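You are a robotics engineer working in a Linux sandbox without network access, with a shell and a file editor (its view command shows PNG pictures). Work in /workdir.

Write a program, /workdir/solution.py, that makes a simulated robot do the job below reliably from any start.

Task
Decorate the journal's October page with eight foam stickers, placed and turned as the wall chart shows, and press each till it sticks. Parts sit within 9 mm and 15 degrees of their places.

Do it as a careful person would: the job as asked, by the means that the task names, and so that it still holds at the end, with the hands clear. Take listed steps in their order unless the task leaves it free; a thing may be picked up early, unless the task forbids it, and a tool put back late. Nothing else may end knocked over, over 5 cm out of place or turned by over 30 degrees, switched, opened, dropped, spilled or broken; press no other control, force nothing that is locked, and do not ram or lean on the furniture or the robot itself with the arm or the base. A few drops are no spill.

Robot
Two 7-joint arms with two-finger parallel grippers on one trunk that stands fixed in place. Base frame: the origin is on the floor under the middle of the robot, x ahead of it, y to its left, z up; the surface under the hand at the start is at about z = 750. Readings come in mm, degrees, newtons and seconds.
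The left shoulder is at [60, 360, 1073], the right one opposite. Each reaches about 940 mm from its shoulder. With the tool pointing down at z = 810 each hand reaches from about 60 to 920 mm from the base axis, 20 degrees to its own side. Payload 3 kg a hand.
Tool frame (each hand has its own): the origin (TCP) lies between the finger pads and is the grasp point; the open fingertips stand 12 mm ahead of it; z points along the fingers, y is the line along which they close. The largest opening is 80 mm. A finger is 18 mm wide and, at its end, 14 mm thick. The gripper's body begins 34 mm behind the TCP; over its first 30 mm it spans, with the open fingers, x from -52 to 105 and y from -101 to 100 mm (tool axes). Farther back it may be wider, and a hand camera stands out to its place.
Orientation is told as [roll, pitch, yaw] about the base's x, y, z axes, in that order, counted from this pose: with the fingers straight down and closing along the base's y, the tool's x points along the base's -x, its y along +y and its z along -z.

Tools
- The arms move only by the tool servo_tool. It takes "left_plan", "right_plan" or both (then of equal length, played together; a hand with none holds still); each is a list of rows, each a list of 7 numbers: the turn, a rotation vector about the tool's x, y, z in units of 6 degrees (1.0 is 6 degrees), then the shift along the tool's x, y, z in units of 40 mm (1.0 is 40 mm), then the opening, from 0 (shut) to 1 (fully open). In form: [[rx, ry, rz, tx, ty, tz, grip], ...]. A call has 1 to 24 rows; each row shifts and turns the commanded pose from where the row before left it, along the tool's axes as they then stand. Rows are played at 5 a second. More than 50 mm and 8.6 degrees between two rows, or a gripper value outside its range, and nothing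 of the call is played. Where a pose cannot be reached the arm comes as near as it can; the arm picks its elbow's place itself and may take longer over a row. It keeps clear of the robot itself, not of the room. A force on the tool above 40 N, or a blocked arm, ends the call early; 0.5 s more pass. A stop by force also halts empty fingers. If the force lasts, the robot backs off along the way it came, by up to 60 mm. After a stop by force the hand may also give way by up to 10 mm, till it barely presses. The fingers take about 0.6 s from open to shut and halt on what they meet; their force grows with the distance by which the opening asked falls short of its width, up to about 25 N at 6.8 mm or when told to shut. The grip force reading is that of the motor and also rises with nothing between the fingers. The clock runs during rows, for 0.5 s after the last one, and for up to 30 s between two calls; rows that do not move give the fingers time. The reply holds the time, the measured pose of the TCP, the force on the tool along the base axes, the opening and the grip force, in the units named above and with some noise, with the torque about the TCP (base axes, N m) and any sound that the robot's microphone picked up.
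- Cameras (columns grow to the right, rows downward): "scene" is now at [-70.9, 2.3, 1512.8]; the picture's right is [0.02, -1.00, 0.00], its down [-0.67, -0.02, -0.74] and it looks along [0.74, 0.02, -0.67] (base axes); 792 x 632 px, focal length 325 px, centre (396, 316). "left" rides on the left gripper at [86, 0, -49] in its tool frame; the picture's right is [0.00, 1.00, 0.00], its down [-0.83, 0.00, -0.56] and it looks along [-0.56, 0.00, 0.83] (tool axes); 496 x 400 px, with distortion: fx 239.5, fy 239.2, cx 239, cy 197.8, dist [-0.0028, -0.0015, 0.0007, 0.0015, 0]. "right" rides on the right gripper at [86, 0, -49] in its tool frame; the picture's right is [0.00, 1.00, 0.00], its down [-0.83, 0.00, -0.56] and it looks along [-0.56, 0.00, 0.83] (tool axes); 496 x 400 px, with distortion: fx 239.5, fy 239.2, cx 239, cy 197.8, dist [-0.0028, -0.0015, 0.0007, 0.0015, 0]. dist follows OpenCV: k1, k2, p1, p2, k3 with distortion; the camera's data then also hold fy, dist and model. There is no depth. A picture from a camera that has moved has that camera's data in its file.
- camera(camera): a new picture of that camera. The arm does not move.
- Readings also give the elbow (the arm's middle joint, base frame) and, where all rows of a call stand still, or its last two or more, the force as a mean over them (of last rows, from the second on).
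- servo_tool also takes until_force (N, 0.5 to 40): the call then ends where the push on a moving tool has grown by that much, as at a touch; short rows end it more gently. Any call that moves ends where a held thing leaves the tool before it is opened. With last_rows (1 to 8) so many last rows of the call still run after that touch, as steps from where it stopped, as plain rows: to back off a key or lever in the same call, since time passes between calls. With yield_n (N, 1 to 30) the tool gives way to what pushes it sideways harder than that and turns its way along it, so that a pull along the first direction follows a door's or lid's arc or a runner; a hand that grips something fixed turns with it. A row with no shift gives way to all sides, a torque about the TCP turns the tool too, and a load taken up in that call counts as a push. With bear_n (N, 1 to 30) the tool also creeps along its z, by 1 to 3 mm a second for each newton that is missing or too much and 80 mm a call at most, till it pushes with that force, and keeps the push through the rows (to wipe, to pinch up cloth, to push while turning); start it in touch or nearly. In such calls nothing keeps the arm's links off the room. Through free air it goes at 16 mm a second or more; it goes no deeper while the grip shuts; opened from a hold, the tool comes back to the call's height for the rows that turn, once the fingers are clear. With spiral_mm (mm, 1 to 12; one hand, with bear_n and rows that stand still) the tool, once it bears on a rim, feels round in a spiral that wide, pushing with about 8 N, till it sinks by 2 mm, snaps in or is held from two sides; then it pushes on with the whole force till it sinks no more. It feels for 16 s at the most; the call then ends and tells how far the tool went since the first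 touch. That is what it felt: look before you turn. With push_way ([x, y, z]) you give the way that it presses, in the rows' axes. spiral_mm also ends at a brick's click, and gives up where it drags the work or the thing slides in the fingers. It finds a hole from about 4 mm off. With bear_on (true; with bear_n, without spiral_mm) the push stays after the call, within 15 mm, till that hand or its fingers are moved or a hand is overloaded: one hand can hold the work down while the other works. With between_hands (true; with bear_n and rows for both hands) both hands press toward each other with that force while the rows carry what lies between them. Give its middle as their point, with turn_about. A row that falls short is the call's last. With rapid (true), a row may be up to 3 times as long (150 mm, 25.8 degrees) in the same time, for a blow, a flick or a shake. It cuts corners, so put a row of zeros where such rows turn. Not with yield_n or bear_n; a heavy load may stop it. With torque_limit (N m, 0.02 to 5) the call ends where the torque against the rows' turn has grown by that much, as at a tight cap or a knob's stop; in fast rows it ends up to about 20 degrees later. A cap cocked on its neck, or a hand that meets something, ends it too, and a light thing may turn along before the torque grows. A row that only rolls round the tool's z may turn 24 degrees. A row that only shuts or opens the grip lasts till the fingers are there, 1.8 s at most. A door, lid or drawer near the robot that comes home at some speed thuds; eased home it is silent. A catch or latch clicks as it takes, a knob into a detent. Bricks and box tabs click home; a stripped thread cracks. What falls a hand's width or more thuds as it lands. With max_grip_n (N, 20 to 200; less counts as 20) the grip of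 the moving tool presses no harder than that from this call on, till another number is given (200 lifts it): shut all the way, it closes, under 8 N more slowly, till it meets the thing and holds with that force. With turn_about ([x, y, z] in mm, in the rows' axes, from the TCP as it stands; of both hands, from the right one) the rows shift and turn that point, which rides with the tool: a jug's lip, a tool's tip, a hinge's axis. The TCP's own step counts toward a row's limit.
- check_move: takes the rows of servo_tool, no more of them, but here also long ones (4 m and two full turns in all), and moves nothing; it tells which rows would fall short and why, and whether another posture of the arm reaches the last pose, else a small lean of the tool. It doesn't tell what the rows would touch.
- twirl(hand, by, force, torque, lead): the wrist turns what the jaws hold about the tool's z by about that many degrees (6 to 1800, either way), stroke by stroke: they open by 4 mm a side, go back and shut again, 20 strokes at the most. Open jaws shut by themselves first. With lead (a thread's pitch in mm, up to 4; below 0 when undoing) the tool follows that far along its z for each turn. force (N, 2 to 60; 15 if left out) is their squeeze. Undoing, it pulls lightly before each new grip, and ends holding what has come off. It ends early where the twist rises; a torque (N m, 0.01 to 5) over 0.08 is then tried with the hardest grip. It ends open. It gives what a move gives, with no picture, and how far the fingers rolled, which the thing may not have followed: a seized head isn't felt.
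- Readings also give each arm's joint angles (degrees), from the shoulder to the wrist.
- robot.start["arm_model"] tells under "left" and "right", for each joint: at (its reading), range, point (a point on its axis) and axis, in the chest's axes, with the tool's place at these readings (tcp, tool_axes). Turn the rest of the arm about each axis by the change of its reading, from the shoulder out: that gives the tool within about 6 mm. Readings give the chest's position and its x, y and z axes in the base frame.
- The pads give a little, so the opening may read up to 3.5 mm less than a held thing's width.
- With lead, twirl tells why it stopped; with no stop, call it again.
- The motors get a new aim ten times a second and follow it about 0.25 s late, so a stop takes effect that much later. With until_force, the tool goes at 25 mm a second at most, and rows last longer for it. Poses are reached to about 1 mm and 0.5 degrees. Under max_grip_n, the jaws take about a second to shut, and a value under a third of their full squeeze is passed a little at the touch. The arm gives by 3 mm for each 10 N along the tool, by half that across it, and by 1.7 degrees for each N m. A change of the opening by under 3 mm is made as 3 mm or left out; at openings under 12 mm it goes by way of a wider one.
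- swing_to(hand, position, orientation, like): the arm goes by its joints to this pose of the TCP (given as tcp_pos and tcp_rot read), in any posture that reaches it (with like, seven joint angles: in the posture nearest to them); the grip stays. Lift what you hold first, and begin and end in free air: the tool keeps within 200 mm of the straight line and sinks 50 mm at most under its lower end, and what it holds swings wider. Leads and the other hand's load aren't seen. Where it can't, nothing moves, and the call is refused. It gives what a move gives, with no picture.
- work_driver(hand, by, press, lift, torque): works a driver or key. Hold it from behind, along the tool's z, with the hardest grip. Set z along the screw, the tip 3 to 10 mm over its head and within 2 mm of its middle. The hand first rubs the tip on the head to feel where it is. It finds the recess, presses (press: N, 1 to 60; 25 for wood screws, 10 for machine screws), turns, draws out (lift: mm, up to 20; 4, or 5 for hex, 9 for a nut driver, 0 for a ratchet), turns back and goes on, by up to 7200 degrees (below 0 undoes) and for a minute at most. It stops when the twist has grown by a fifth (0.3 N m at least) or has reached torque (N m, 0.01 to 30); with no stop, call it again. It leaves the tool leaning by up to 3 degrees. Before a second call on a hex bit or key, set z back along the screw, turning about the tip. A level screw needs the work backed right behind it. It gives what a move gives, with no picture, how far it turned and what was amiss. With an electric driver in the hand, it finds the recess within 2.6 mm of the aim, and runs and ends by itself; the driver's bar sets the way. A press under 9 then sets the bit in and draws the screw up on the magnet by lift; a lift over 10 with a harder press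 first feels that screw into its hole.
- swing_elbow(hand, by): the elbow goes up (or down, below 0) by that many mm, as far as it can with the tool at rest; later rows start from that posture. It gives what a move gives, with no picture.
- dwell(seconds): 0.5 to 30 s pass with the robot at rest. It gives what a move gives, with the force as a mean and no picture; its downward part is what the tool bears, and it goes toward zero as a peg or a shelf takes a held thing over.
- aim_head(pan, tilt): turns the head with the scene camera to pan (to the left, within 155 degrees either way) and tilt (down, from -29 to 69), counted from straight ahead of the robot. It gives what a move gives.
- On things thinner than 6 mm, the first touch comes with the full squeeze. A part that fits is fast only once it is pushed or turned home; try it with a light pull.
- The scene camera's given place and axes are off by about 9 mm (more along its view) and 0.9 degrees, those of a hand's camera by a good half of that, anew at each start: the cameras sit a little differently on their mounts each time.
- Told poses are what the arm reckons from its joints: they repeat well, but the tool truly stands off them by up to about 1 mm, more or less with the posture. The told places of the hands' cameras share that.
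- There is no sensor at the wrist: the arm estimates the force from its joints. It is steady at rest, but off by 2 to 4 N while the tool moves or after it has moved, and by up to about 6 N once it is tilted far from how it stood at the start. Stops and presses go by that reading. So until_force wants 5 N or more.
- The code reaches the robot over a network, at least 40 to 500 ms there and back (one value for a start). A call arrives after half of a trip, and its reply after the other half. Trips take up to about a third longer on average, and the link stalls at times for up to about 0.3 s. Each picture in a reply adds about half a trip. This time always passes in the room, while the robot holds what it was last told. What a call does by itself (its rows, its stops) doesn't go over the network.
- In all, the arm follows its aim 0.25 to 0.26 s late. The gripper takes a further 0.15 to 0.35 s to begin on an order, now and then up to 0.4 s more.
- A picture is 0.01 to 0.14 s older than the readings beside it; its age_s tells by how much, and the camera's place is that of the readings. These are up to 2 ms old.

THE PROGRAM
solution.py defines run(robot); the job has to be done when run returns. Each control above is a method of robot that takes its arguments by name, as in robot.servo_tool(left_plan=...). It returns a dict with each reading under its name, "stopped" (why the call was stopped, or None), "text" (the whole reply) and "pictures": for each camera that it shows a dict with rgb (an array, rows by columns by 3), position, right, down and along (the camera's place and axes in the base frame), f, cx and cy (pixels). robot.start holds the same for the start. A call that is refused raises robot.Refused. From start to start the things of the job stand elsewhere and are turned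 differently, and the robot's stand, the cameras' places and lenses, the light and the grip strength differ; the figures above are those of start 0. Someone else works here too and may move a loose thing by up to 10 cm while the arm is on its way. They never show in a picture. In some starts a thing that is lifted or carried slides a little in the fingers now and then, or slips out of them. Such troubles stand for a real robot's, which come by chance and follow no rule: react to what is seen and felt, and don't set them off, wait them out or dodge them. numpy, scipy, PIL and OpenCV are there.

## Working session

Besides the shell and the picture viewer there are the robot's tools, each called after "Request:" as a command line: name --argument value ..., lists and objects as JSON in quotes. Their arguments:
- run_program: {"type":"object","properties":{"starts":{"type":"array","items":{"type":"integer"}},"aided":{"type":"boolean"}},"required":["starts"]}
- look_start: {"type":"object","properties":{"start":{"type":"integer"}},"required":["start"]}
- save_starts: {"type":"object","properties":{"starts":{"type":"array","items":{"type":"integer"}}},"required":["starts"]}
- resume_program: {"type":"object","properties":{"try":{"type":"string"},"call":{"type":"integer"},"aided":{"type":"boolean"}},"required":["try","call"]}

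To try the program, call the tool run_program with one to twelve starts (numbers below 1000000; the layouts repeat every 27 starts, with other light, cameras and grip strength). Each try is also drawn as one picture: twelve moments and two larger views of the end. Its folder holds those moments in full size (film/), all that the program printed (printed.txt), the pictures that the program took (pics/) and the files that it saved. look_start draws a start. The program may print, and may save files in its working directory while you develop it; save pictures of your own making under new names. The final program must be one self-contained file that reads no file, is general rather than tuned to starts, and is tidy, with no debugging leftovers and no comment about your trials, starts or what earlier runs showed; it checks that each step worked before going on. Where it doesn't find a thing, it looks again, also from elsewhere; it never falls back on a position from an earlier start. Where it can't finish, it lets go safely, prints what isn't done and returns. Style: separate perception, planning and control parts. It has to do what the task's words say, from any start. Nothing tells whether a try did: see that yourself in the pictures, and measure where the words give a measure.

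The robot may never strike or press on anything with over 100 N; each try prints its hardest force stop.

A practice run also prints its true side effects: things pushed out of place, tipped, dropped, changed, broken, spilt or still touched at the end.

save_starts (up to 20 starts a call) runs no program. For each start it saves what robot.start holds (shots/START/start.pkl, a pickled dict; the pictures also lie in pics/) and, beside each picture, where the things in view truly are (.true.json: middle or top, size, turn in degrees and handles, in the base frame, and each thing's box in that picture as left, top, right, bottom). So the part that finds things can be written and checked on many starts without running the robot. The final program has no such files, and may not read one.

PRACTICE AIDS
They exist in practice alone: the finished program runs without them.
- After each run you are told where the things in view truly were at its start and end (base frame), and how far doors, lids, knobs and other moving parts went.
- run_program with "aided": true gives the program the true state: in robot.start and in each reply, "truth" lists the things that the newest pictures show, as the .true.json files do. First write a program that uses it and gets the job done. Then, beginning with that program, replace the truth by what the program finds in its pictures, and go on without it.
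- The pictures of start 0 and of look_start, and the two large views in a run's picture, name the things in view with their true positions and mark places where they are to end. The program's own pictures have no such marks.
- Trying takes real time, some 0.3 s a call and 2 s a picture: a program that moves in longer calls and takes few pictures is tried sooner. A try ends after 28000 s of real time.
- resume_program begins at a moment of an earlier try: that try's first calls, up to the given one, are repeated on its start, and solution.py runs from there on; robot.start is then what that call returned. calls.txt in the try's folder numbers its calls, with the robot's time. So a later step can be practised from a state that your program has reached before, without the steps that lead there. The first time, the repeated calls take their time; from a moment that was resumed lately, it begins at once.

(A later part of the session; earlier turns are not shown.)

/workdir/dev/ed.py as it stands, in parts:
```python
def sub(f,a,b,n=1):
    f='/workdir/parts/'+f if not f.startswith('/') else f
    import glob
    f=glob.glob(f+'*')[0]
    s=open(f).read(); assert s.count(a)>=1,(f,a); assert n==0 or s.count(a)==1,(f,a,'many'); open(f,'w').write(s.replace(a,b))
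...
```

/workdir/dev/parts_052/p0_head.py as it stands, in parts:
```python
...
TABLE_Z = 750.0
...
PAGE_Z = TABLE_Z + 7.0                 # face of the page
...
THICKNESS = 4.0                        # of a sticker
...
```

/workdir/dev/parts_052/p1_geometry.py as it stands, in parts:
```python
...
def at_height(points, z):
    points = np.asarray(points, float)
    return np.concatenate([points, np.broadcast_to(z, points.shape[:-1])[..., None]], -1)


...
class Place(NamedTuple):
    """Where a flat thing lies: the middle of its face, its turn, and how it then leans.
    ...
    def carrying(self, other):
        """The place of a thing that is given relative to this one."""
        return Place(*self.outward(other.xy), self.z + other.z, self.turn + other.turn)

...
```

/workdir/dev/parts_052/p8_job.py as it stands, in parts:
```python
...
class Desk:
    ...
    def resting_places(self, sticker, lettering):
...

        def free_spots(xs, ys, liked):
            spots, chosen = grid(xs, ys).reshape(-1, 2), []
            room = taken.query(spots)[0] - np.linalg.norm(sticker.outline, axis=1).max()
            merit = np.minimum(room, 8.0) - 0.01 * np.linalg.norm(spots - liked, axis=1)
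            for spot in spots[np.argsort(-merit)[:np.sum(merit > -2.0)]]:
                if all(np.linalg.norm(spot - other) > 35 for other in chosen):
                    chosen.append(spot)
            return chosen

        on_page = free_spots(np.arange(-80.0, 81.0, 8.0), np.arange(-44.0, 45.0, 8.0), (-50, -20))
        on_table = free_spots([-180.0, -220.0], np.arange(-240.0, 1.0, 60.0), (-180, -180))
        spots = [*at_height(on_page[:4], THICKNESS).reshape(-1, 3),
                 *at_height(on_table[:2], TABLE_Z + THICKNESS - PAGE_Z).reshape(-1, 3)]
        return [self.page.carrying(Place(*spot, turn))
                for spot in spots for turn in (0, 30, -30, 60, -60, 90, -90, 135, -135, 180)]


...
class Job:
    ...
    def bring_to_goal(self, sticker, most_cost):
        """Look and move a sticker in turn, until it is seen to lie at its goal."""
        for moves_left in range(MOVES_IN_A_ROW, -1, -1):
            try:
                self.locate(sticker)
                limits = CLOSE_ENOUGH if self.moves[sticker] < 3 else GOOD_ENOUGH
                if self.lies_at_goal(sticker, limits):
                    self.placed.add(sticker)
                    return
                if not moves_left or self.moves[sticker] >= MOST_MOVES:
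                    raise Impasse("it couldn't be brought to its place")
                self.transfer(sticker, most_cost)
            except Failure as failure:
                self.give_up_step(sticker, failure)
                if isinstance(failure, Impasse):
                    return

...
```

```bash
cd /workdir && cat dev/lib.py; cat dev/t_plan3.py | head -50; ls runs/052_start5006 | head; ls runs/052_start5006/pics | head -50; cat parts/p7_control.py
```

```text
import glob, pickle, sys
exec(''.join(open(f).read() for f in sorted(glob.glob('/workdir/parts/p*.py'))))
STARTS=(0,2,3,6,8,9,10,14,19,21,24,28)
NAMES=['ice cream','donut','ice lolly','macaron','strawberry','cupcake','cheesecake','chocolate cake']
def oldview(f,hand,mount=np.zeros(4)):
    p=pickle.load(open(f,'rb')); L=p['last']
    R=Rotation.from_euler('xyz',L[hand+'_tcp_rot'],degrees=True).as_matrix()@np.diag([-1.,1,-1])
    v=View(p,L[hand+'_grip_width'],mount); v.truth={t['name']:t for t in p['truth'] or []}
    return v
def chart_of(s):
    for t in (s,s+4,0):
        if t not in STARTS: continue
        v=oldview(f'/workdir/runs/010_start{t}/chartC.pkl','left'); c=find_chart_frame(v)
        if c is not None: return v,c,read_chart(v,c)
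np.set_printoptions(linewidth=200,suppress=True,precision=2)
def newview(f,mount=np.zeros(4)):
    p,tcp,axes,op,truth,pose=pickle.load(open(f,'rb'))
    v=View(p,op,mount); v.truth={t['name']:t for t in truth or []}; v.pose=pose; return v
import json
def picview(f,opening=80.,mount=np.zeros(4)):
    p=json.load(open(f[:-4]+'.json')); p['rgb']=cv2.imread(f)[...,::-1]
    C=np.array([p['right'],p['down'],p['along']]); s,c=np.sin(np.radians(34.2)),np.cos(np.radians(34.2))
    axes=C.T@np.array([[0,1,0],[-c,0,-s],[-s,0,c]])
    v=View(p,opening,mount)
    v.pose=np.r_[v.tcp,bearing(axes[:2,1])-90,np.degrees(np.arcsin(axes[2,0]))]; return v
def run_chart(d):
    """mounts and chart of a run folder"""
    M={}; chart=None
    for h in HANDS:
        for f in [f for f in sorted(glob.glob(f'{d}/pics/*_{h}.png')) if '/000_' not in f][:8]:
            v=picview(f)
            if v.pose[4]>-40: break
            if h not in M:
                mk={s:pad_marks(v,s) for s in (-1,1)}; m=measure_mount(v,mk) if all(mk.values()) else None
                if m is not None: M[h]=m
            if h=='left' and v.tcp[0]>800 and chart is None:
                c=find_chart_frame(v); chart=read_chart(v,c) if c is not None else None
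        M.setdefault(h,np.zeros(4))
    return M,chart
def run_pics(d):
    import os
    return sorted((f for f in glob.glob(d+'/pics/*.png') if '/000_' not in f),key=lambda f:int(os.path.basename(f).split('_')[0]))
def run_mounts(d):
    import re
    return {m.group(1):np.array(m.group(2).split(),float) for m in (re.search(r'calibrate (\w+) -> None \[([^\]]*)\]',l) for l in open(d+'/log.txt')) if m}
def run_points(d):
    M=run_mounts(d); P=[]
    for h in HANDS:
        V=[v for v in (picview(f,80,M[h]) for f in run_pics(d)[:30] if f.endswith(h+'.png')) if abs(v.pose[4]-10)<1.5 and v.pose[2]>1000 and abs(v.pose[3])<2][:5]
        P.append(stereo_points(V))
    return np.concatenate(P)
def run_looks(d):
    """call -> (file, hand, opening, truth), for the looks after the chart"""
    T=[json.loads(l) for l in open(d+'/truth.txt')]; P=run_pics(d)
    cams=[f for f in P if not f.endswith('_scene.png')]
    return {t[0]:(f,*t[1:]) for t,f in zip(T[::-1][:-5],cams[::-1])}
def look_view(L,c,M):
    f,hand,op,truth=L[c]; assert f.endswith(hand+'.png'); v=picview(f,op,M[hand]); v.truth=truth; v.file=f; return v
def run_stickers(d):
    """chart from the four averaged frames"""
    M=run_mounts(d); fs=[f for f in run_pics(d)[:16] if f.endswith('left.png')]; V=[picview(f,80,M['left']) for f in fs]
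    for i in range(len(V)-3):
        if np.linalg.norm(V[i].tcp-V[i+3].tcp)<1:
            v=View({**V[i].picture,'rgb':np.mean([w.rgb for w in V[i:i+4]],0)},80,M['left']); c=find_chart_frame(v)
            if c is not None and (r:=read_chart(v,c)): return r
def timed_pics(d):
    cam=[float(l.split()[1]) for l in open(d+'/calls.txt') if l.split()[-1]=='camera']
    return list(zip(cam,run_pics(d)))
def grouped_views(d,M,t0=0,t1=1e9,last=None):
    """looks between two times, frames from one pose averaged"""
    out=[]
    P=[(t,f) for t,f in timed_pics(d) if t0<=t<=t1]
    for t,f in (P[-last:] if last else P):
        hand='left' if f.endswith('left.png') else 'right'; v=picview(f,80.,M[hand])
        if out and np.linalg.norm(out[-1].tcp-v.tcp)<.7 and t-out[-1].t<1.2:
            v=View({**v.picture,'rgb':(v.rgb+out.pop().rgb)/2},80.,M[hand])
        v.t,v.file,v.mount=t,f,M[hand]; out.append(v)
    return out
exec(open('/workdir/dev/lib.py').read())
import time, json
M,(st,lett)=run_chart('/workdir/runs/024_start1011')
P0=np.load('view/pts0.npy'); P0=P0[(P0[:,2]>773)&(P0[:,0]<760)&((P0[:,1]>20)|(P0[:,1]<-200))]
DT=[-10,0,20,0,0,-20,0,20]
def layout(s):
    T={}
    for f in glob.glob(f'shots/{s}/pics/*.true.json'):
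        for t in json.load(open(f))['things']: T[t['name']]=t
    for n,ref in (('pink highlighter cap',(675,135)),('grey fineliner cap',(704,147)),('thermal printer',(642,-280)),('magenta gel pen cap',(658,103)),('black fineliner cap',(669,79))):
        if n in T: d=np.array(T[n]['centre'][:2])-ref; break
    S=[T.get('foam %s sticker'%n) for n in NAMES]
    return d,S
REL=np.array([(68,0),(-60,56),(0,56),(68,56),(-60,0),(-60,-56),(0,0),(0,-56.)])
def make(s):
    d,S=layout(s); j=[i for i,t in enumerate(S) if t]
    if not j: return None
    j=j[0]; yaw=S[j]['yaw']+90; c=np.array(S[j]['centre'][:2])-turned(REL[j],yaw)
    rack=at_height(c+turned(grid(np.arange(-75,85,1.5),np.arange(-80,80,1.5)).reshape(-1,2),yaw),783.)
    D=Desk(Obstacles(np.r_[P0+np.r_[d,0],rack]),Place(605+d[0],230+d[1],757.,0))
    D.places={k:Place(*(c+turned(r-(turned(k.outline,dt).min(0)+turned(k.outline,dt).max(0))/2,yaw)),782.,yaw+dt) for k,r,dt in zip(st,REL,DT)}; D.rack=Rack(D.places)
    J=Job.__new__(Job); J.desk=D; J.stickers=st; J.lettering=lett; J.working=None; J.penalties=defaultdict(float); J.moves=Counter()
    return J,d,c,yaw
if __name__=='__main__':
  for s in map(int,sys.argv[1:]) if len(sys.argv)>1 else range(27):
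    m=make(s)
    if not m: print(s,'no truth'); continue
    J,d,c,yaw=m; D=J.desk; txt='%2d dy%4.0f rack %.0f,%.0f '%(s,d[1],*c); t0=time.time()
    for k,n in zip(st,NAMES):
        txt+='| '+n[:2]+n[4]+' '
        for i in range(4):
            try: G=J.grips_on(k.up); ch,rest=J.plan_move(k,G,{h:J.with_change_of_arm(h,J.taking_costs(h,k,G)).min(0) for h in HANDS},np.inf)
            except Failure as e: txt+='FAIL '; break
            J.working=ch.hand; g=ch.contact
            txt+='%s%.0f/%.0f/%.0f%s:%.0f '%(ch.hand[0].upper(),g.yaw%180,g.tilt,g.depth,'@%.0f'%a if abs(a:=heading(g.yaw%180)@[g.x,g.y])>7 else '',ch.cost)
            txt+='T ' if rest and rest.z<757 else ''
            D.places[k]=rest or D.page.carrying(k.goal)
            if not rest: break
    print(txt,flush=True)
calls.txt
film
film.png
pics
printed.txt
solution.py
000_left.json
000_left.png
000_right.json
000_right.png
000_scene.json
000_scene.png
006_left.json
006_left.png
009_left.json
009_left.png
011_left.json
011_left.png
013_left.json
013_left.png
014_left.json
014_left.png
015_left.json
015_left.png
016_left.json
016_left.png
019_left.json
019_left.png
021_left.json
021_left.png
023_left.json
023_left.png
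025_left.json
025_left.png
028_left.json
028_left.png
032_right.json
032_right.png
036_right.json
036_right.png
038_right.json
038_right.png
040_right.json
040_right.png
043_right.json
043_right.png
045_right.json
045_right.png
051_right.json
051_right.png
054_right.json
054_right.png
058_right.json
058_right.png
075_right.json
075_right.png


# ---------------------------------------------------------------------------------------------
# Control
# ---------------------------------------------------------------------------------------------

ROWS_PER_CALL = 24
ROW_MM, ROW_DEGREES = 40.0, 6.0         # the units of a row
UPRIGHT = np.diag([-1.0, 1.0, -1.0])    # tool axes at zero roll, pitch and yaw
DOWN = np.array([0.0, 0.0, -1.0])
LEAST_GRIP_STEP = 3.4
GENTLEST_GRIP = 20.0
MOST_WINDING = 100.0
FOAM_SQUEEZE = (1.8, 12.0)              # least and most that a well gripped sticker answers with
MOST_STIFFNESS = 3.2                    # N per mm, of the arm on foam


class Arm:
    """One arm with its gripper and camera."""

    def __init__(self, robot, hand):
        self.robot, self.hand = robot, hand
        self.mount = np.zeros(4)
        self.biases = [np.zeros(3)]     # of the TCP's readings, against the camera's told places
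        self.touches = []               # how far above their reckoned heights surfaces were met
        self.trail = []                 # the poses at which the last moves ended
        self.pose = np.zeros(5)
        self.note(robot.start)
        self.asked_opening = min(self.opening, FULL_OPENING)

    def note(self, reply):
        def reading(name):
            return reply[f"{self.hand}_{name}"]

        turn = Rotation.from_euler("xyz", reading("tcp_rot"), degrees=True)
        self.axes = turn.as_matrix() @ UPRIGHT
        yaw = self.pose[3] + wrapped(bearing(self.axes[:2, 1]) - 90.0 - self.pose[3])
        tilt = np.degrees(np.arctan2(self.axes[2, 0], -self.axes[2, 2]))
        tilt = self.pose[4] + wrapped(tilt - self.pose[4])
        self.tcp_reading = np.array(reading("tcp_pos"))
        self.pose = np.r_[self.tcp_reading - np.median(self.biases[-5:], 0), yaw, tilt]
        self.joints = np.array(reading("joint angles"))
        self.opening, self.squeeze = reading("grip_width"), reading("grasp_force")
        self.force = np.array(reply.get(f"{self.hand}_mean force", reading("wrist_force")))

    def play(self, steps, **options):
        """Play rows of [turn, shift] with the opening asked; returns why they stopped, or None."""
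        for first in range(0, len(steps), ROWS_PER_CALL):
            rows = [[*map(float, step), self.asked_opening / FULL_OPENING]
                    for step in steps[first:first + ROWS_PER_CALL]]
            try:
                reply = self.robot.servo_tool(**{f"{self.hand}_plan": rows}, **options)
            except self.robot.Refused as refusal:
                raise Failure(f"the {self.hand} arm refused a move: {refusal}") from refusal
            self.note(reply)
            self.trail.append(self.pose)
            if reply["stopped"]:
                return reply["stopped"]
        return None

    def steps_through(self, poses):
        points = np.r_[[self.pose[:3]], poses[:, :3]]
        axes = np.r_[[self.axes], tool_axes(poses)]
        back = axes[:-1].transpose(0, 2, 1)
        turns = Rotation.from_matrix(back @ axes[1:]).as_rotvec(degrees=True)
        shifts = (back @ np.diff(points, axis=0)[..., None])[..., 0]
        return np.c_[turns / ROW_DEGREES, shifts / ROW_MM]

    def follow(self, waypoints, pace=40.0):
        """Go through poses in free air, at so many mm a row, and come to rest at the last."""
        ahead = subdivided([self.pose, *waypoints], pace, 7.0)
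        goal, carrying, false_alarms = ahead[-1:], self.holding, 0
        while len(ahead):
            leg = ahead[:ROWS_PER_CALL - 2]
            stop = self.play(np.r_[self.steps_through(leg), np.zeros((2, 6))])
            if not stop:
                ahead = ahead[len(leg):]
                continue
            # Foam that gives in the grip may lose touch with a pad for a moment.
            false_alarms += 1
            if "left the tool" not in stop or self.holding != carrying or false_alarms > 5:
                raise Failure(f"the {self.hand} arm was stopped: {stop}")
            nearest = np.linalg.norm((leg - self.pose) * [1, 1, 1, 5, 5], axis=1).argmin()
            ahead = np.r_[subdivided([self.pose, leg[nearest]], pace, 7.0), ahead[nearest + 1:]]
        if 1.2 < np.linalg.norm(self.pose - goal) < 8.0:
            self.play(np.r_[self.steps_through(goal), np.zeros((2, 6))])
        if np.linalg.norm(self.pose - goal) > 3.0:
            raise OutOfReach(f"the {self.hand} arm falls short of a pose")

    @property
    def winding(self):
        """How far the upper arm has rolled, which takes room from its joints."""
        return abs(self.joints[2])

    def unwind(self, pose, joints):
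        """If it can, swing to an upright pose close by, in the posture nearest to some joints."""
        with suppress(self.robot.Refused):
            self.note(self.robot.swing_to(hand=self.hand, position=pose[:3].tolist(),
                                          orientation=[0.0, 0.0, float(pose[3])], like=joints))

    def shift(self, by, pace, rest=2, **options):
        """Shift the arm's aim, also against a load; returns why it stopped, or None."""
        count = max(1, int(np.ceil(np.linalg.norm(by) / pace)))
        step = np.r_[np.zeros(3), self.axes.T @ by / count / ROW_MM]
        return self.play(np.r_[[step] * count, np.zeros((rest, 6))], **options)

    def set_opening(self, opening):
        """Move the fingers, and wait till they are there."""
        opening = float(np.clip(opening, 0.0, FULL_OPENING))
        if opening == self.asked_opening:
            return
        self.asked_opening = opening
        for _ in range(5):
            stop = self.play(np.zeros((7, 6)), max_grip_n=GENTLEST_GRIP)
            if not stop and (self.opening < 10.0 or self.squeeze < FOAM_SQUEEZE[1]):
                break

    @property
    def holding(self):
        return self.squeeze > 0.9 and self.opening > 10.0

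    def squeeze_to(self, opening):
        """Set the opening; returns the squeeze once the fingers have stopped overshooting."""
        self.set_opening(opening)
        readings = [(self.opening, self.squeeze)]
        for _ in range(10):
            if self.play(np.zeros((2, 6))):
                readings = []
            readings.append((self.opening, self.squeeze))
            if len(readings) >= 3 and np.ptp(readings[-3:], axis=0).max() < 1.5:
                break
        return np.mean(readings[-3:], 0)[1]

    def grip(self, width, squash, most_squeeze=FOAM_SQUEEZE[1]):
        """Close on foam of about this width; returns whether it feels like that."""
        squeeze = self.squeeze_to(width - squash)
        if squeeze < FOAM_SQUEEZE[0]:
            squeeze = self.squeeze_to(self.asked_opening - LEAST_GRIP_STEP)
        for _ in range(2):
            if squeeze > most_squeeze:    # the fingers overshot and stay there
                squeeze = self.squeeze_to(self.opening + LEAST_GRIP_STEP)
        return self.holding and squeeze < most_squeeze

    def squash(self, grip):
        """Along which way, and by what share, the fingers narrow a sticker in this grip."""
        return self.axes[:2, 1] * np.clip(1.0 - self.opening / grip.width, 0.0, 0.3)

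    def feel_down(self, pose, above, beyond=0.0):
        """Lower the hand from so far above a pose to so far beyond it; returns if it touched."""
        self.follow([raised(pose, above + 8.0), raised(pose, above)], pace=12.0)
        for _ in range(3):
            way = DOWN * (self.pose[2] - pose[2] + beyond)
            if not self.shift(way, 1.0, rest=0, until_force=6.0):
                return False
            if self.pose[2] < pose[2] + self.touch_height + 1.0:
                break
        return True

    @property
    def touch_height(self):
        """How far above a surface's reckoned height the fingertips meet it."""
        return float(np.median(self.touches)) if self.touches else 1.0

    def set_down(self, pose, above=4.0):
        """Bring the fingertips onto the surface that a pose has them on, or else to the pose."""
        if not self.feel_down(pose, above, 4.5):
            self.follow([raised(pose, self.touch_height + 0.5)], pace=2.0)
        elif abs(self.pose[2] - pose[2]) < 2.5:
            self.touches.append(self.pose[2] - pose[2])

    def press_down(self, top, force, seconds):
        """Press straight down at a pose that just touches; returns the force that was kept up."""
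        self.follow([raised(top, 12.0)])
        self.follow([raised(top, 2.5)], pace=4.0)
        unloaded, start = self.force[2], self.pose[2]
        step, depth = 2.5, 0.0
        while step > 0.3 and depth < 16.0:
            if self.shift(DOWN * step, 0.8):
                raise Failure("the press was stopped")
            depth += step
            step = min(force - (self.force[2] - unloaded), 0.7 * force) / MOST_STIFFNESS
        if self.play(np.zeros((round(5 * seconds), 6))):
            raise Failure("the press was stopped")
        kept = self.force[2] - unloaded
        self.shift(-DOWN * depth, 0.8, rest=0)
        self.follow([np.r_[self.pose[:2], start + 15.0, self.pose[3:]]], pace=8.0)
        return kept

    def look(self, frames=1):
        """A view from the hand's camera; several frames give one with less grain."""
        shots = [self.robot.camera(camera=self.hand)["pictures"][self.hand] for _ in range(frames)]
        picture = {**shots[-1], "rgb": np.mean([shot["rgb"] for shot in shots], 0)}
        view = View(picture, self.opening, self.mount)
        self.biases.append(self.tcp_reading - view.tcp)
        self.pose[:3] = view.tcp
        return view
```

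```bash
cd /workdir && cat > /tmp/e.py <<'EOF'
exec(open('/workdir/dev/ed.py').read())
sub('p8','''        def free_spots(xs, ys, liked):''','''        def free_spots(xs, ys, z, liked):''')
sub('p8','''                    chosen.append(spot)
            return chosen

        on_page = free_spots(np.arange(-80.0, 81.0, 8.0), np.arange(-44.0, 45.0, 8.0), (-50, -20))
        on_table = free_spots([-180.0, -220.0], np.arange(-240.0, 1.0, 60.0), (-180, -180))
        spots = [*at_height(on_page[:4], THICKNESS).reshape(-1, 3),
                 *at_height(on_table[:2], TABLE_Z + THICKNESS - PAGE_Z).reshape(-1, 3)]
        return [self.page.carrying(Place(*spot, turn))
                for spot in spots for turn in (0, 30, -30, 60, -60, 90, -90, 135, -135, 180)]
''','''                    chosen.append(spot)
            return [(*spot, z + THICKNESS - PAGE_Z) for spot in chosen]

        on_page = free_spots(range(-80, 81, 8), range(-44, 45, 8), PAGE_Z, (-50, -20))
        on_table = free_spots((-180, -220), range(-240, 1, 60), TABLE_Z, (-180, -180))
        return [self.page.carrying(Place(*spot, turn)) for spot in on_page[:4] + on_table[:2]
                for turn in (0, 30, -30, 60, -60, 90, -90, 135, -135, 180)]
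''')
sub('p8','''    except Failure as failure:
        print(f"The job was given up: {failure}.")
''','''    except Exception as failure:    # whatever it is, the hands still have to let go and withdraw
        print(f"The job was given up: {failure}.")
''')
EOF
python3 /tmp/e.py; cat parts/p3_patterns.py; sed -n 75,180p parts/p5_desk.py
```

```text
# ---------------------------------------------------------------------------------------------
# Perception: finding known flat pictures
# ---------------------------------------------------------------------------------------------

FINE = 2    # pixels per mm of the patterns cut from the chart
IN_PLANE = ("x", "y", "turn")
ASKEW = (*IN_PLANE, "lean_x", "lean_y")
UNSQUASHED = np.zeros(2)


class Sighting(NamedTuple):
    place: Place
    score: float    # correlation with the pattern; 1 is a perfect match


def clearest(*sightings):
    return max(filter(None, sightings), key=lambda seen: seen.score, default=None)


def standardised(values):
    values = values - values.mean(0)
    return values.ravel() / max(np.linalg.norm(values), 1e-9)


class Pattern:
    """A flat picture of known size, cut from the chart, that can be looked for in views."""

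    def __init__(self, layer, sheet, mask, middle, least_score):
        """layer: name of the views' layer that sheet is from; middle: in pixels of sheet."""
        self.layer, self.least_score = layer, least_score
        self.sure_score = least_score + 0.1     # for a match where nothing was expected
        self.clear_score = (self.sure_score + 1.0) / 2    # under it, glare may skew a match
        self.sheet, self.mask, self.middle = np.atleast_3d(sheet), mask.astype(np.float32), middle
        self.points = (np.argwhere(mask) - middle) / FINE
        self.values = self.sheet[mask]
        self.radius = int(np.linalg.norm(self.points, axis=1).max()) + 2

    def stencil(self, turn):
        """The pattern so turned, at one pixel per mm: its mask and its standardised values."""
        span = np.arange(-self.radius, self.radius + 1)
        source = (self.middle + FINE * turned(grid(span, span), -turn))[..., ::-1]
        source = source.astype(np.float32)
        mask = cv2.remap(self.mask, source, None, cv2.INTER_LINEAR) > 0.5
        soft = cv2.GaussianBlur(self.sheet, (0, 0), FINE)
        values = np.atleast_3d(cv2.remap(soft, source, None, cv2.INTER_LINEAR))
        values[mask] = standardised(values[mask]).reshape(-1, values.shape[2])
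        return mask.astype(np.float32), values * mask[..., None]

    def search(self, view, around, reach, turn_range=180.0, squash=UNSQUASHED, leniency=0.0):
        """The best sighting within reach of a place and in its plane, or None."""
        span = np.arange(-int(reach) - self.radius, int(reach) + self.radius + 1)
        points = around.on_face(grid(span, span))
        seen = view.sample(view.free, points) > 0.99
        if seen.sum() < 0.5 * len(self.points) / FINE ** 2:
            return None
        plan = np.atleast_3d(view.sample(getattr(view, self.layer), points))
        plan = (plan - np.median(plan[seen], 0)) * seen[..., None]
        plan = np.atleast_3d(cv2.GaussianBlur(plan, (0, 0), 0.8))
        channels, power = cv2.split(plan), np.sum(plan ** 2, 2)
        floor = 0.1 * self.values.var(0).sum()
        step = min(12.0, 200.0 / self.radius)
        peaks = []
        for turn in around.turn + step * np.arange(-(turn_range // step), turn_range // step + 1):
            mask, values = self.stencil(turn)
            area = mask.sum()
            sums = sum(cv2.matchTemplate(channel, mask, cv2.TM_CCORR) ** 2 for channel in channels)
            spread = cv2.matchTemplate(power, mask, cv2.TM_CCORR) - sums / area
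            score = (cv2.matchTemplate(plan, values, cv2.TM_CCORR)
                     / np.sqrt(np.maximum(spread, floor * area)))
            best = np.unravel_index(np.argmax(score), score.shape)
            middle = around.on_face(np.subtract(best, int(reach)))
            peaks.append((score[best], Place(*middle, turn, around.lean_x, around.lean_y)))
        peaks.sort(key=lambda peak: -peak[0])
        free = ASKEW if around.lean else IN_PLANE
        best = clearest(*(self.refine([view], place, free, squash) for _, place in peaks[:3]))
        in_range = best.place.offset_from(around)[1] <= turn_range + step
        return best if in_range and best.score >= self.least_score - leniency else None

    def likely_places(self, view, planes, reach):
        """The best level and the best leaning matches near some planes, the likeliest first."""
        found = filter(None, (self.search(view, plane, reach, leniency=0.1) for plane in planes))
        found = [seen if seen.score > self.least_score else self.refine([view], seen.place, ASKEW)
                 for seen in found]
        found = sorted((seen for seen in found if seen.score > self.least_score),
                       key=lambda seen: -seen.score + 0.05 * bool(seen.place.lean))
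        level = [seen for seen in found if not seen.place.lean]
        return [seen.place for seen in found if seen in found[:2] + level[:1]]

    def place_in_space(self, views, rough, levels):
        """The place near a rough one that all views agree upon, or None.

        It is a level place at one of some heights, unless another one fits clearly better.
        """
        def best_fit(starts, free):
            return clearest(*(self.refine(views, place, free) for place in starts))

        found = [self.search(view, rough, 30, 30, leniency=0.1) for view in views]
        if not all(found):
            return None
        pixels = [[view.pixels(np.array(seen.place[:3]))] for view, seen in zip(views, found)]
        middle, turn = triangulate(views, pixels)[0], found[0].place.turn
        leans = [found[0].place[4:], *(25.0 * heading(np.arange(0.0, 360.0, 90.0)))]
        free = best_fit((Place(*middle, turn, *lean) for lean in leans), Place._fields)
        level = best_fit((Place(*views[0].on_level(pixels[0], z)[0], z, turn) for z in levels),
                         IN_PLANE)
        leaning = 1.0 - free.score < 0.7 * (1.0 - level.score) - 0.01
        for place, score in [free] if leaning else [level, free]:
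            if TABLE_Z < place.z < RAIL_Z + 40 and score > self.sure_score:
                return place
        return None

    def spread_out(self, place, squash):
        """The pattern's points at a place, narrowed along a vector by the share that it is long."""
        points = turned(self.points[::2], place.turn)
        return place.on_face(points - np.outer(points @ unit(squash), squash))[None]

    def refine(self, views, place, free, squash=UNSQUASHED):
        """Fit some fields of the place so that the pattern agrees best with all the views."""
        shown = [view.sample(view.free, self.spread_out(place, squash))[0] > 0.99 for view in views]
        if min(part.mean() for part in shown) < 0.6:
            return Sighting(place, 0.0)
        wanted = np.concatenate([standardised(self.values[::2][part]) for part in shown])

        def observed(guess):
            return np.concatenate([standardised(view.sample(
                getattr(view, self.layer), self.spread_out(Place(*guess), squash))[0][part])
                for view, part in zip(views, shown)])

        steps = np.diag([0.4, 0.4, 0.4, 30.0 / self.radius, 2.0, 2.0])[np.isin(Place._fields, free)]
        guess = np.array(place, float)
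        for _ in range(20):
            slopes = np.stack([observed(guess + s) - observed(guess - s) for s in steps], 1) / 2
            change = np.linalg.lstsq(slopes, wanted - observed(guess), rcond=None)[0]
            guess += np.clip(change, -3, 3) @ steps
            if np.abs(change).max() < 0.03:
                break
        guess[3] = wrapped(guess[3])
        return Sighting(Place(*guess), float(observed(guess) @ wanted) / len(views))
    def gap(self, points):
        cells = np.moveaxis((points - self.CORNER) / self.CELL, -1, 0)
        return ndimage.map_coordinates(self.field, cells, order=1, mode="nearest")


def green_patches(view):
    """Middles of rack-sized green areas on the desk, the largest first."""
    cell = 4.0
    ahead = view.on_level([view.lens[:2, 2]], RACK_FLOOR_Z)[0]
    plane = ahead + grid(np.arange(-300, 300, cell), np.arange(-400, 400, cell))
    points = at_height(plane, RACK_FLOOR_Z)
    seen = view.sample(view.free, points) > 0.99
    redness = view.sample(view.colour, points)[..., 0]
    green = np.uint8(seen & (redness < np.median(redness[seen]) - 0.3))
    labels, count = ndimage.label(cv2.morphologyEx(green, cv2.MORPH_CLOSE, disc(11)))
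    patches = sorted((plane[labels == label] for label in range(1, count + 1)), key=len)[::-1]
    return [(patch.min(0) + patch.max(0)) / 2 for patch in patches if len(patch) * cell ** 2 > 5000]


def loose_things(views, middle, reach, known):
    """Points of the table around a middle that look bare in none of the views.

    What the known things, given as points on their tops, cover in a view is left out.
    """
    span = np.arange(-reach, reach)
    plane, z = middle + grid(span, span), TABLE_Z + THICKNESS
    points, odd = at_height(plane, z), True
    for view in views:
        covered = np.zeros(plane.shape[:2], np.uint8)
        drop = (view.eye[2] - z) / (view.eye[2] - known[:, 2:])
        behind = view.eye[:2] + drop * (known[:, :2] - view.eye[:2])
        cells = np.round(np.r_[known[:, :2], behind] - plane[0, 0]).astype(int)
        covered[tuple(cells[np.all((cells >= 0) & (cells < len(span)), 1)].T)] = 1
        covered = cv2.morphologyEx(cv2.dilate(covered, disc(9)), cv2.MORPH_CLOSE, disc(11))
        seen = (covered == 0) & (view.sample(view.free, points) > 0.99)
        if not seen.any():
            return np.zeros((0, 2))
        colour = view.sample(view.colour, points)
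        colour[~seen] = np.median(colour[seen], 0)
        usual = cv2.resize(ndimage.median_filter(colour[::4, ::4], (9, 9, 1)), seen.shape)
        odd &= seen & (np.linalg.norm((colour - usual) / [0.15, 0.17, 0.12], axis=2) > 1.0)
    odd = cv2.morphologyEx(np.uint8(odd), cv2.MORPH_CLOSE, disc(7))
    return plane[::2, ::2][cv2.morphologyEx(odd, cv2.MORPH_OPEN, disc(3))[::2, ::2] > 0]


class Rack:
    """The rails, traced from the stickers that lie balanced and evenly spaced on them."""

    def __init__(self, places):
        middles = np.array([place.xy for place in places.values()])
        steps = (middles[:, None] - middles).reshape(-1, 2)
        steps = steps[np.abs(np.linalg.norm(steps, axis=1) - 60.0) < 15.0]
        turn = bearing(heading(4 * bearing(steps)).sum(0)) / 4
        self.place = Place(*middles.mean(0), RAIL_Z, turn)
        self.homes = {sticker: place.relative_to(self.place) for sticker, place in places.items()}
        outlines = [home.outward(sticker.outline) for sticker, home in self.homes.items()]
        middles = np.array([(outline.min(0) + outline.max(0)) / 2 for outline in outlines])
        self.rails, slots = (np.unique([row[np.abs(row - one) < 20].mean() for one in row])
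                             for row in middles.T)
        self.ends = slots[0] - 30.0, slots[-1] + 30.0
        self.middle = np.array([self.rails[[0, -1]].mean(), np.mean(self.ends)])
        self.other_slots = [slot for slot in grid(self.rails, slots).reshape(-1, 2)
                            if np.linalg.norm(middles - slot, axis=1).min() > 20]

    def follow(self, places):
        """Move the rack so that these stickers, which haven't been touched, lie at their homes."""
        homes = np.array([self.homes[sticker] for sticker in places])
        seen = np.array(list(places.values()))
        rod = np.array([[[10.0, 0.0]], [[-10.0, 0.0]]])
        before, after = ((rows[:, :2] + turned(rod, rows[:, 3])).reshape(-1, 2) @ [1, 1j]
                         for rows in (homes, seen))
        turn = np.angle(np.vdot(before - before.mean(), after - after.mean()), deg=True)
        self.place = Place(*(seen[:, :2] - turned(homes[:, :2], turn)).mean(0), RAIL_Z, turn)

    def covers(self, point, margin=0.0):
        return np.all(np.abs(self.place.inward(point) - self.middle) < RACK_HALF_SIZE + margin)

    def slopes(self):
        """The planes in which a sticker would lean against a rail."""
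        return [Place(*self.place.outward([rail + side * 18.0, np.mean(self.ends)]), RAIL_Z - 5.0,
                      0.0, *turned([0.0, side * 40.0], self.place.turn))
                for rail, side in product(self.rails, (-1, 1))]

    def lanes(self):
        """Rows of places along the channels between the rails, clear of what lies flat there."""
        middles, z = (self.rails[1:] + self.rails[:-1]) / 2, RACK_FLOOR_Z + 3 * THICKNESS - RAIL_Z
        return [[self.place.carrying(Place(middle + aside, y, z, 0.0))
                 for y in np.linspace(*self.ends, 15)]
                for middle, aside in product(middles, (-3.5, 3.5))]

    def tops(self):
        """Points on the floor, the rails, and the spare things that may lie in the other slots."""
        span = np.linspace(-RACK_HALF_SIZE, RACK_HALF_SIZE, 44)
        floor = self.middle + grid(span, span).reshape(-1, 2)
        bars = grid(np.add.outer(self.rails, np.linspace(-0.5, 0.5, 5) * RAIL_WIDTH).ravel(),
                    np.arange(*self.ends, 3.0)).reshape(-1, 2)
        ring = 15.0 * heading(np.arange(0.0, 360.0, 10.0))
        parts = [(floor, RACK_FLOOR_Z), (bars, RAIL_Z),
                 *((slot + ring, RAIL_Z + THICKNESS) for slot in self.other_slots)]
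        return np.concatenate([at_height(self.place.outward(part), z) for part, z in parts])
```

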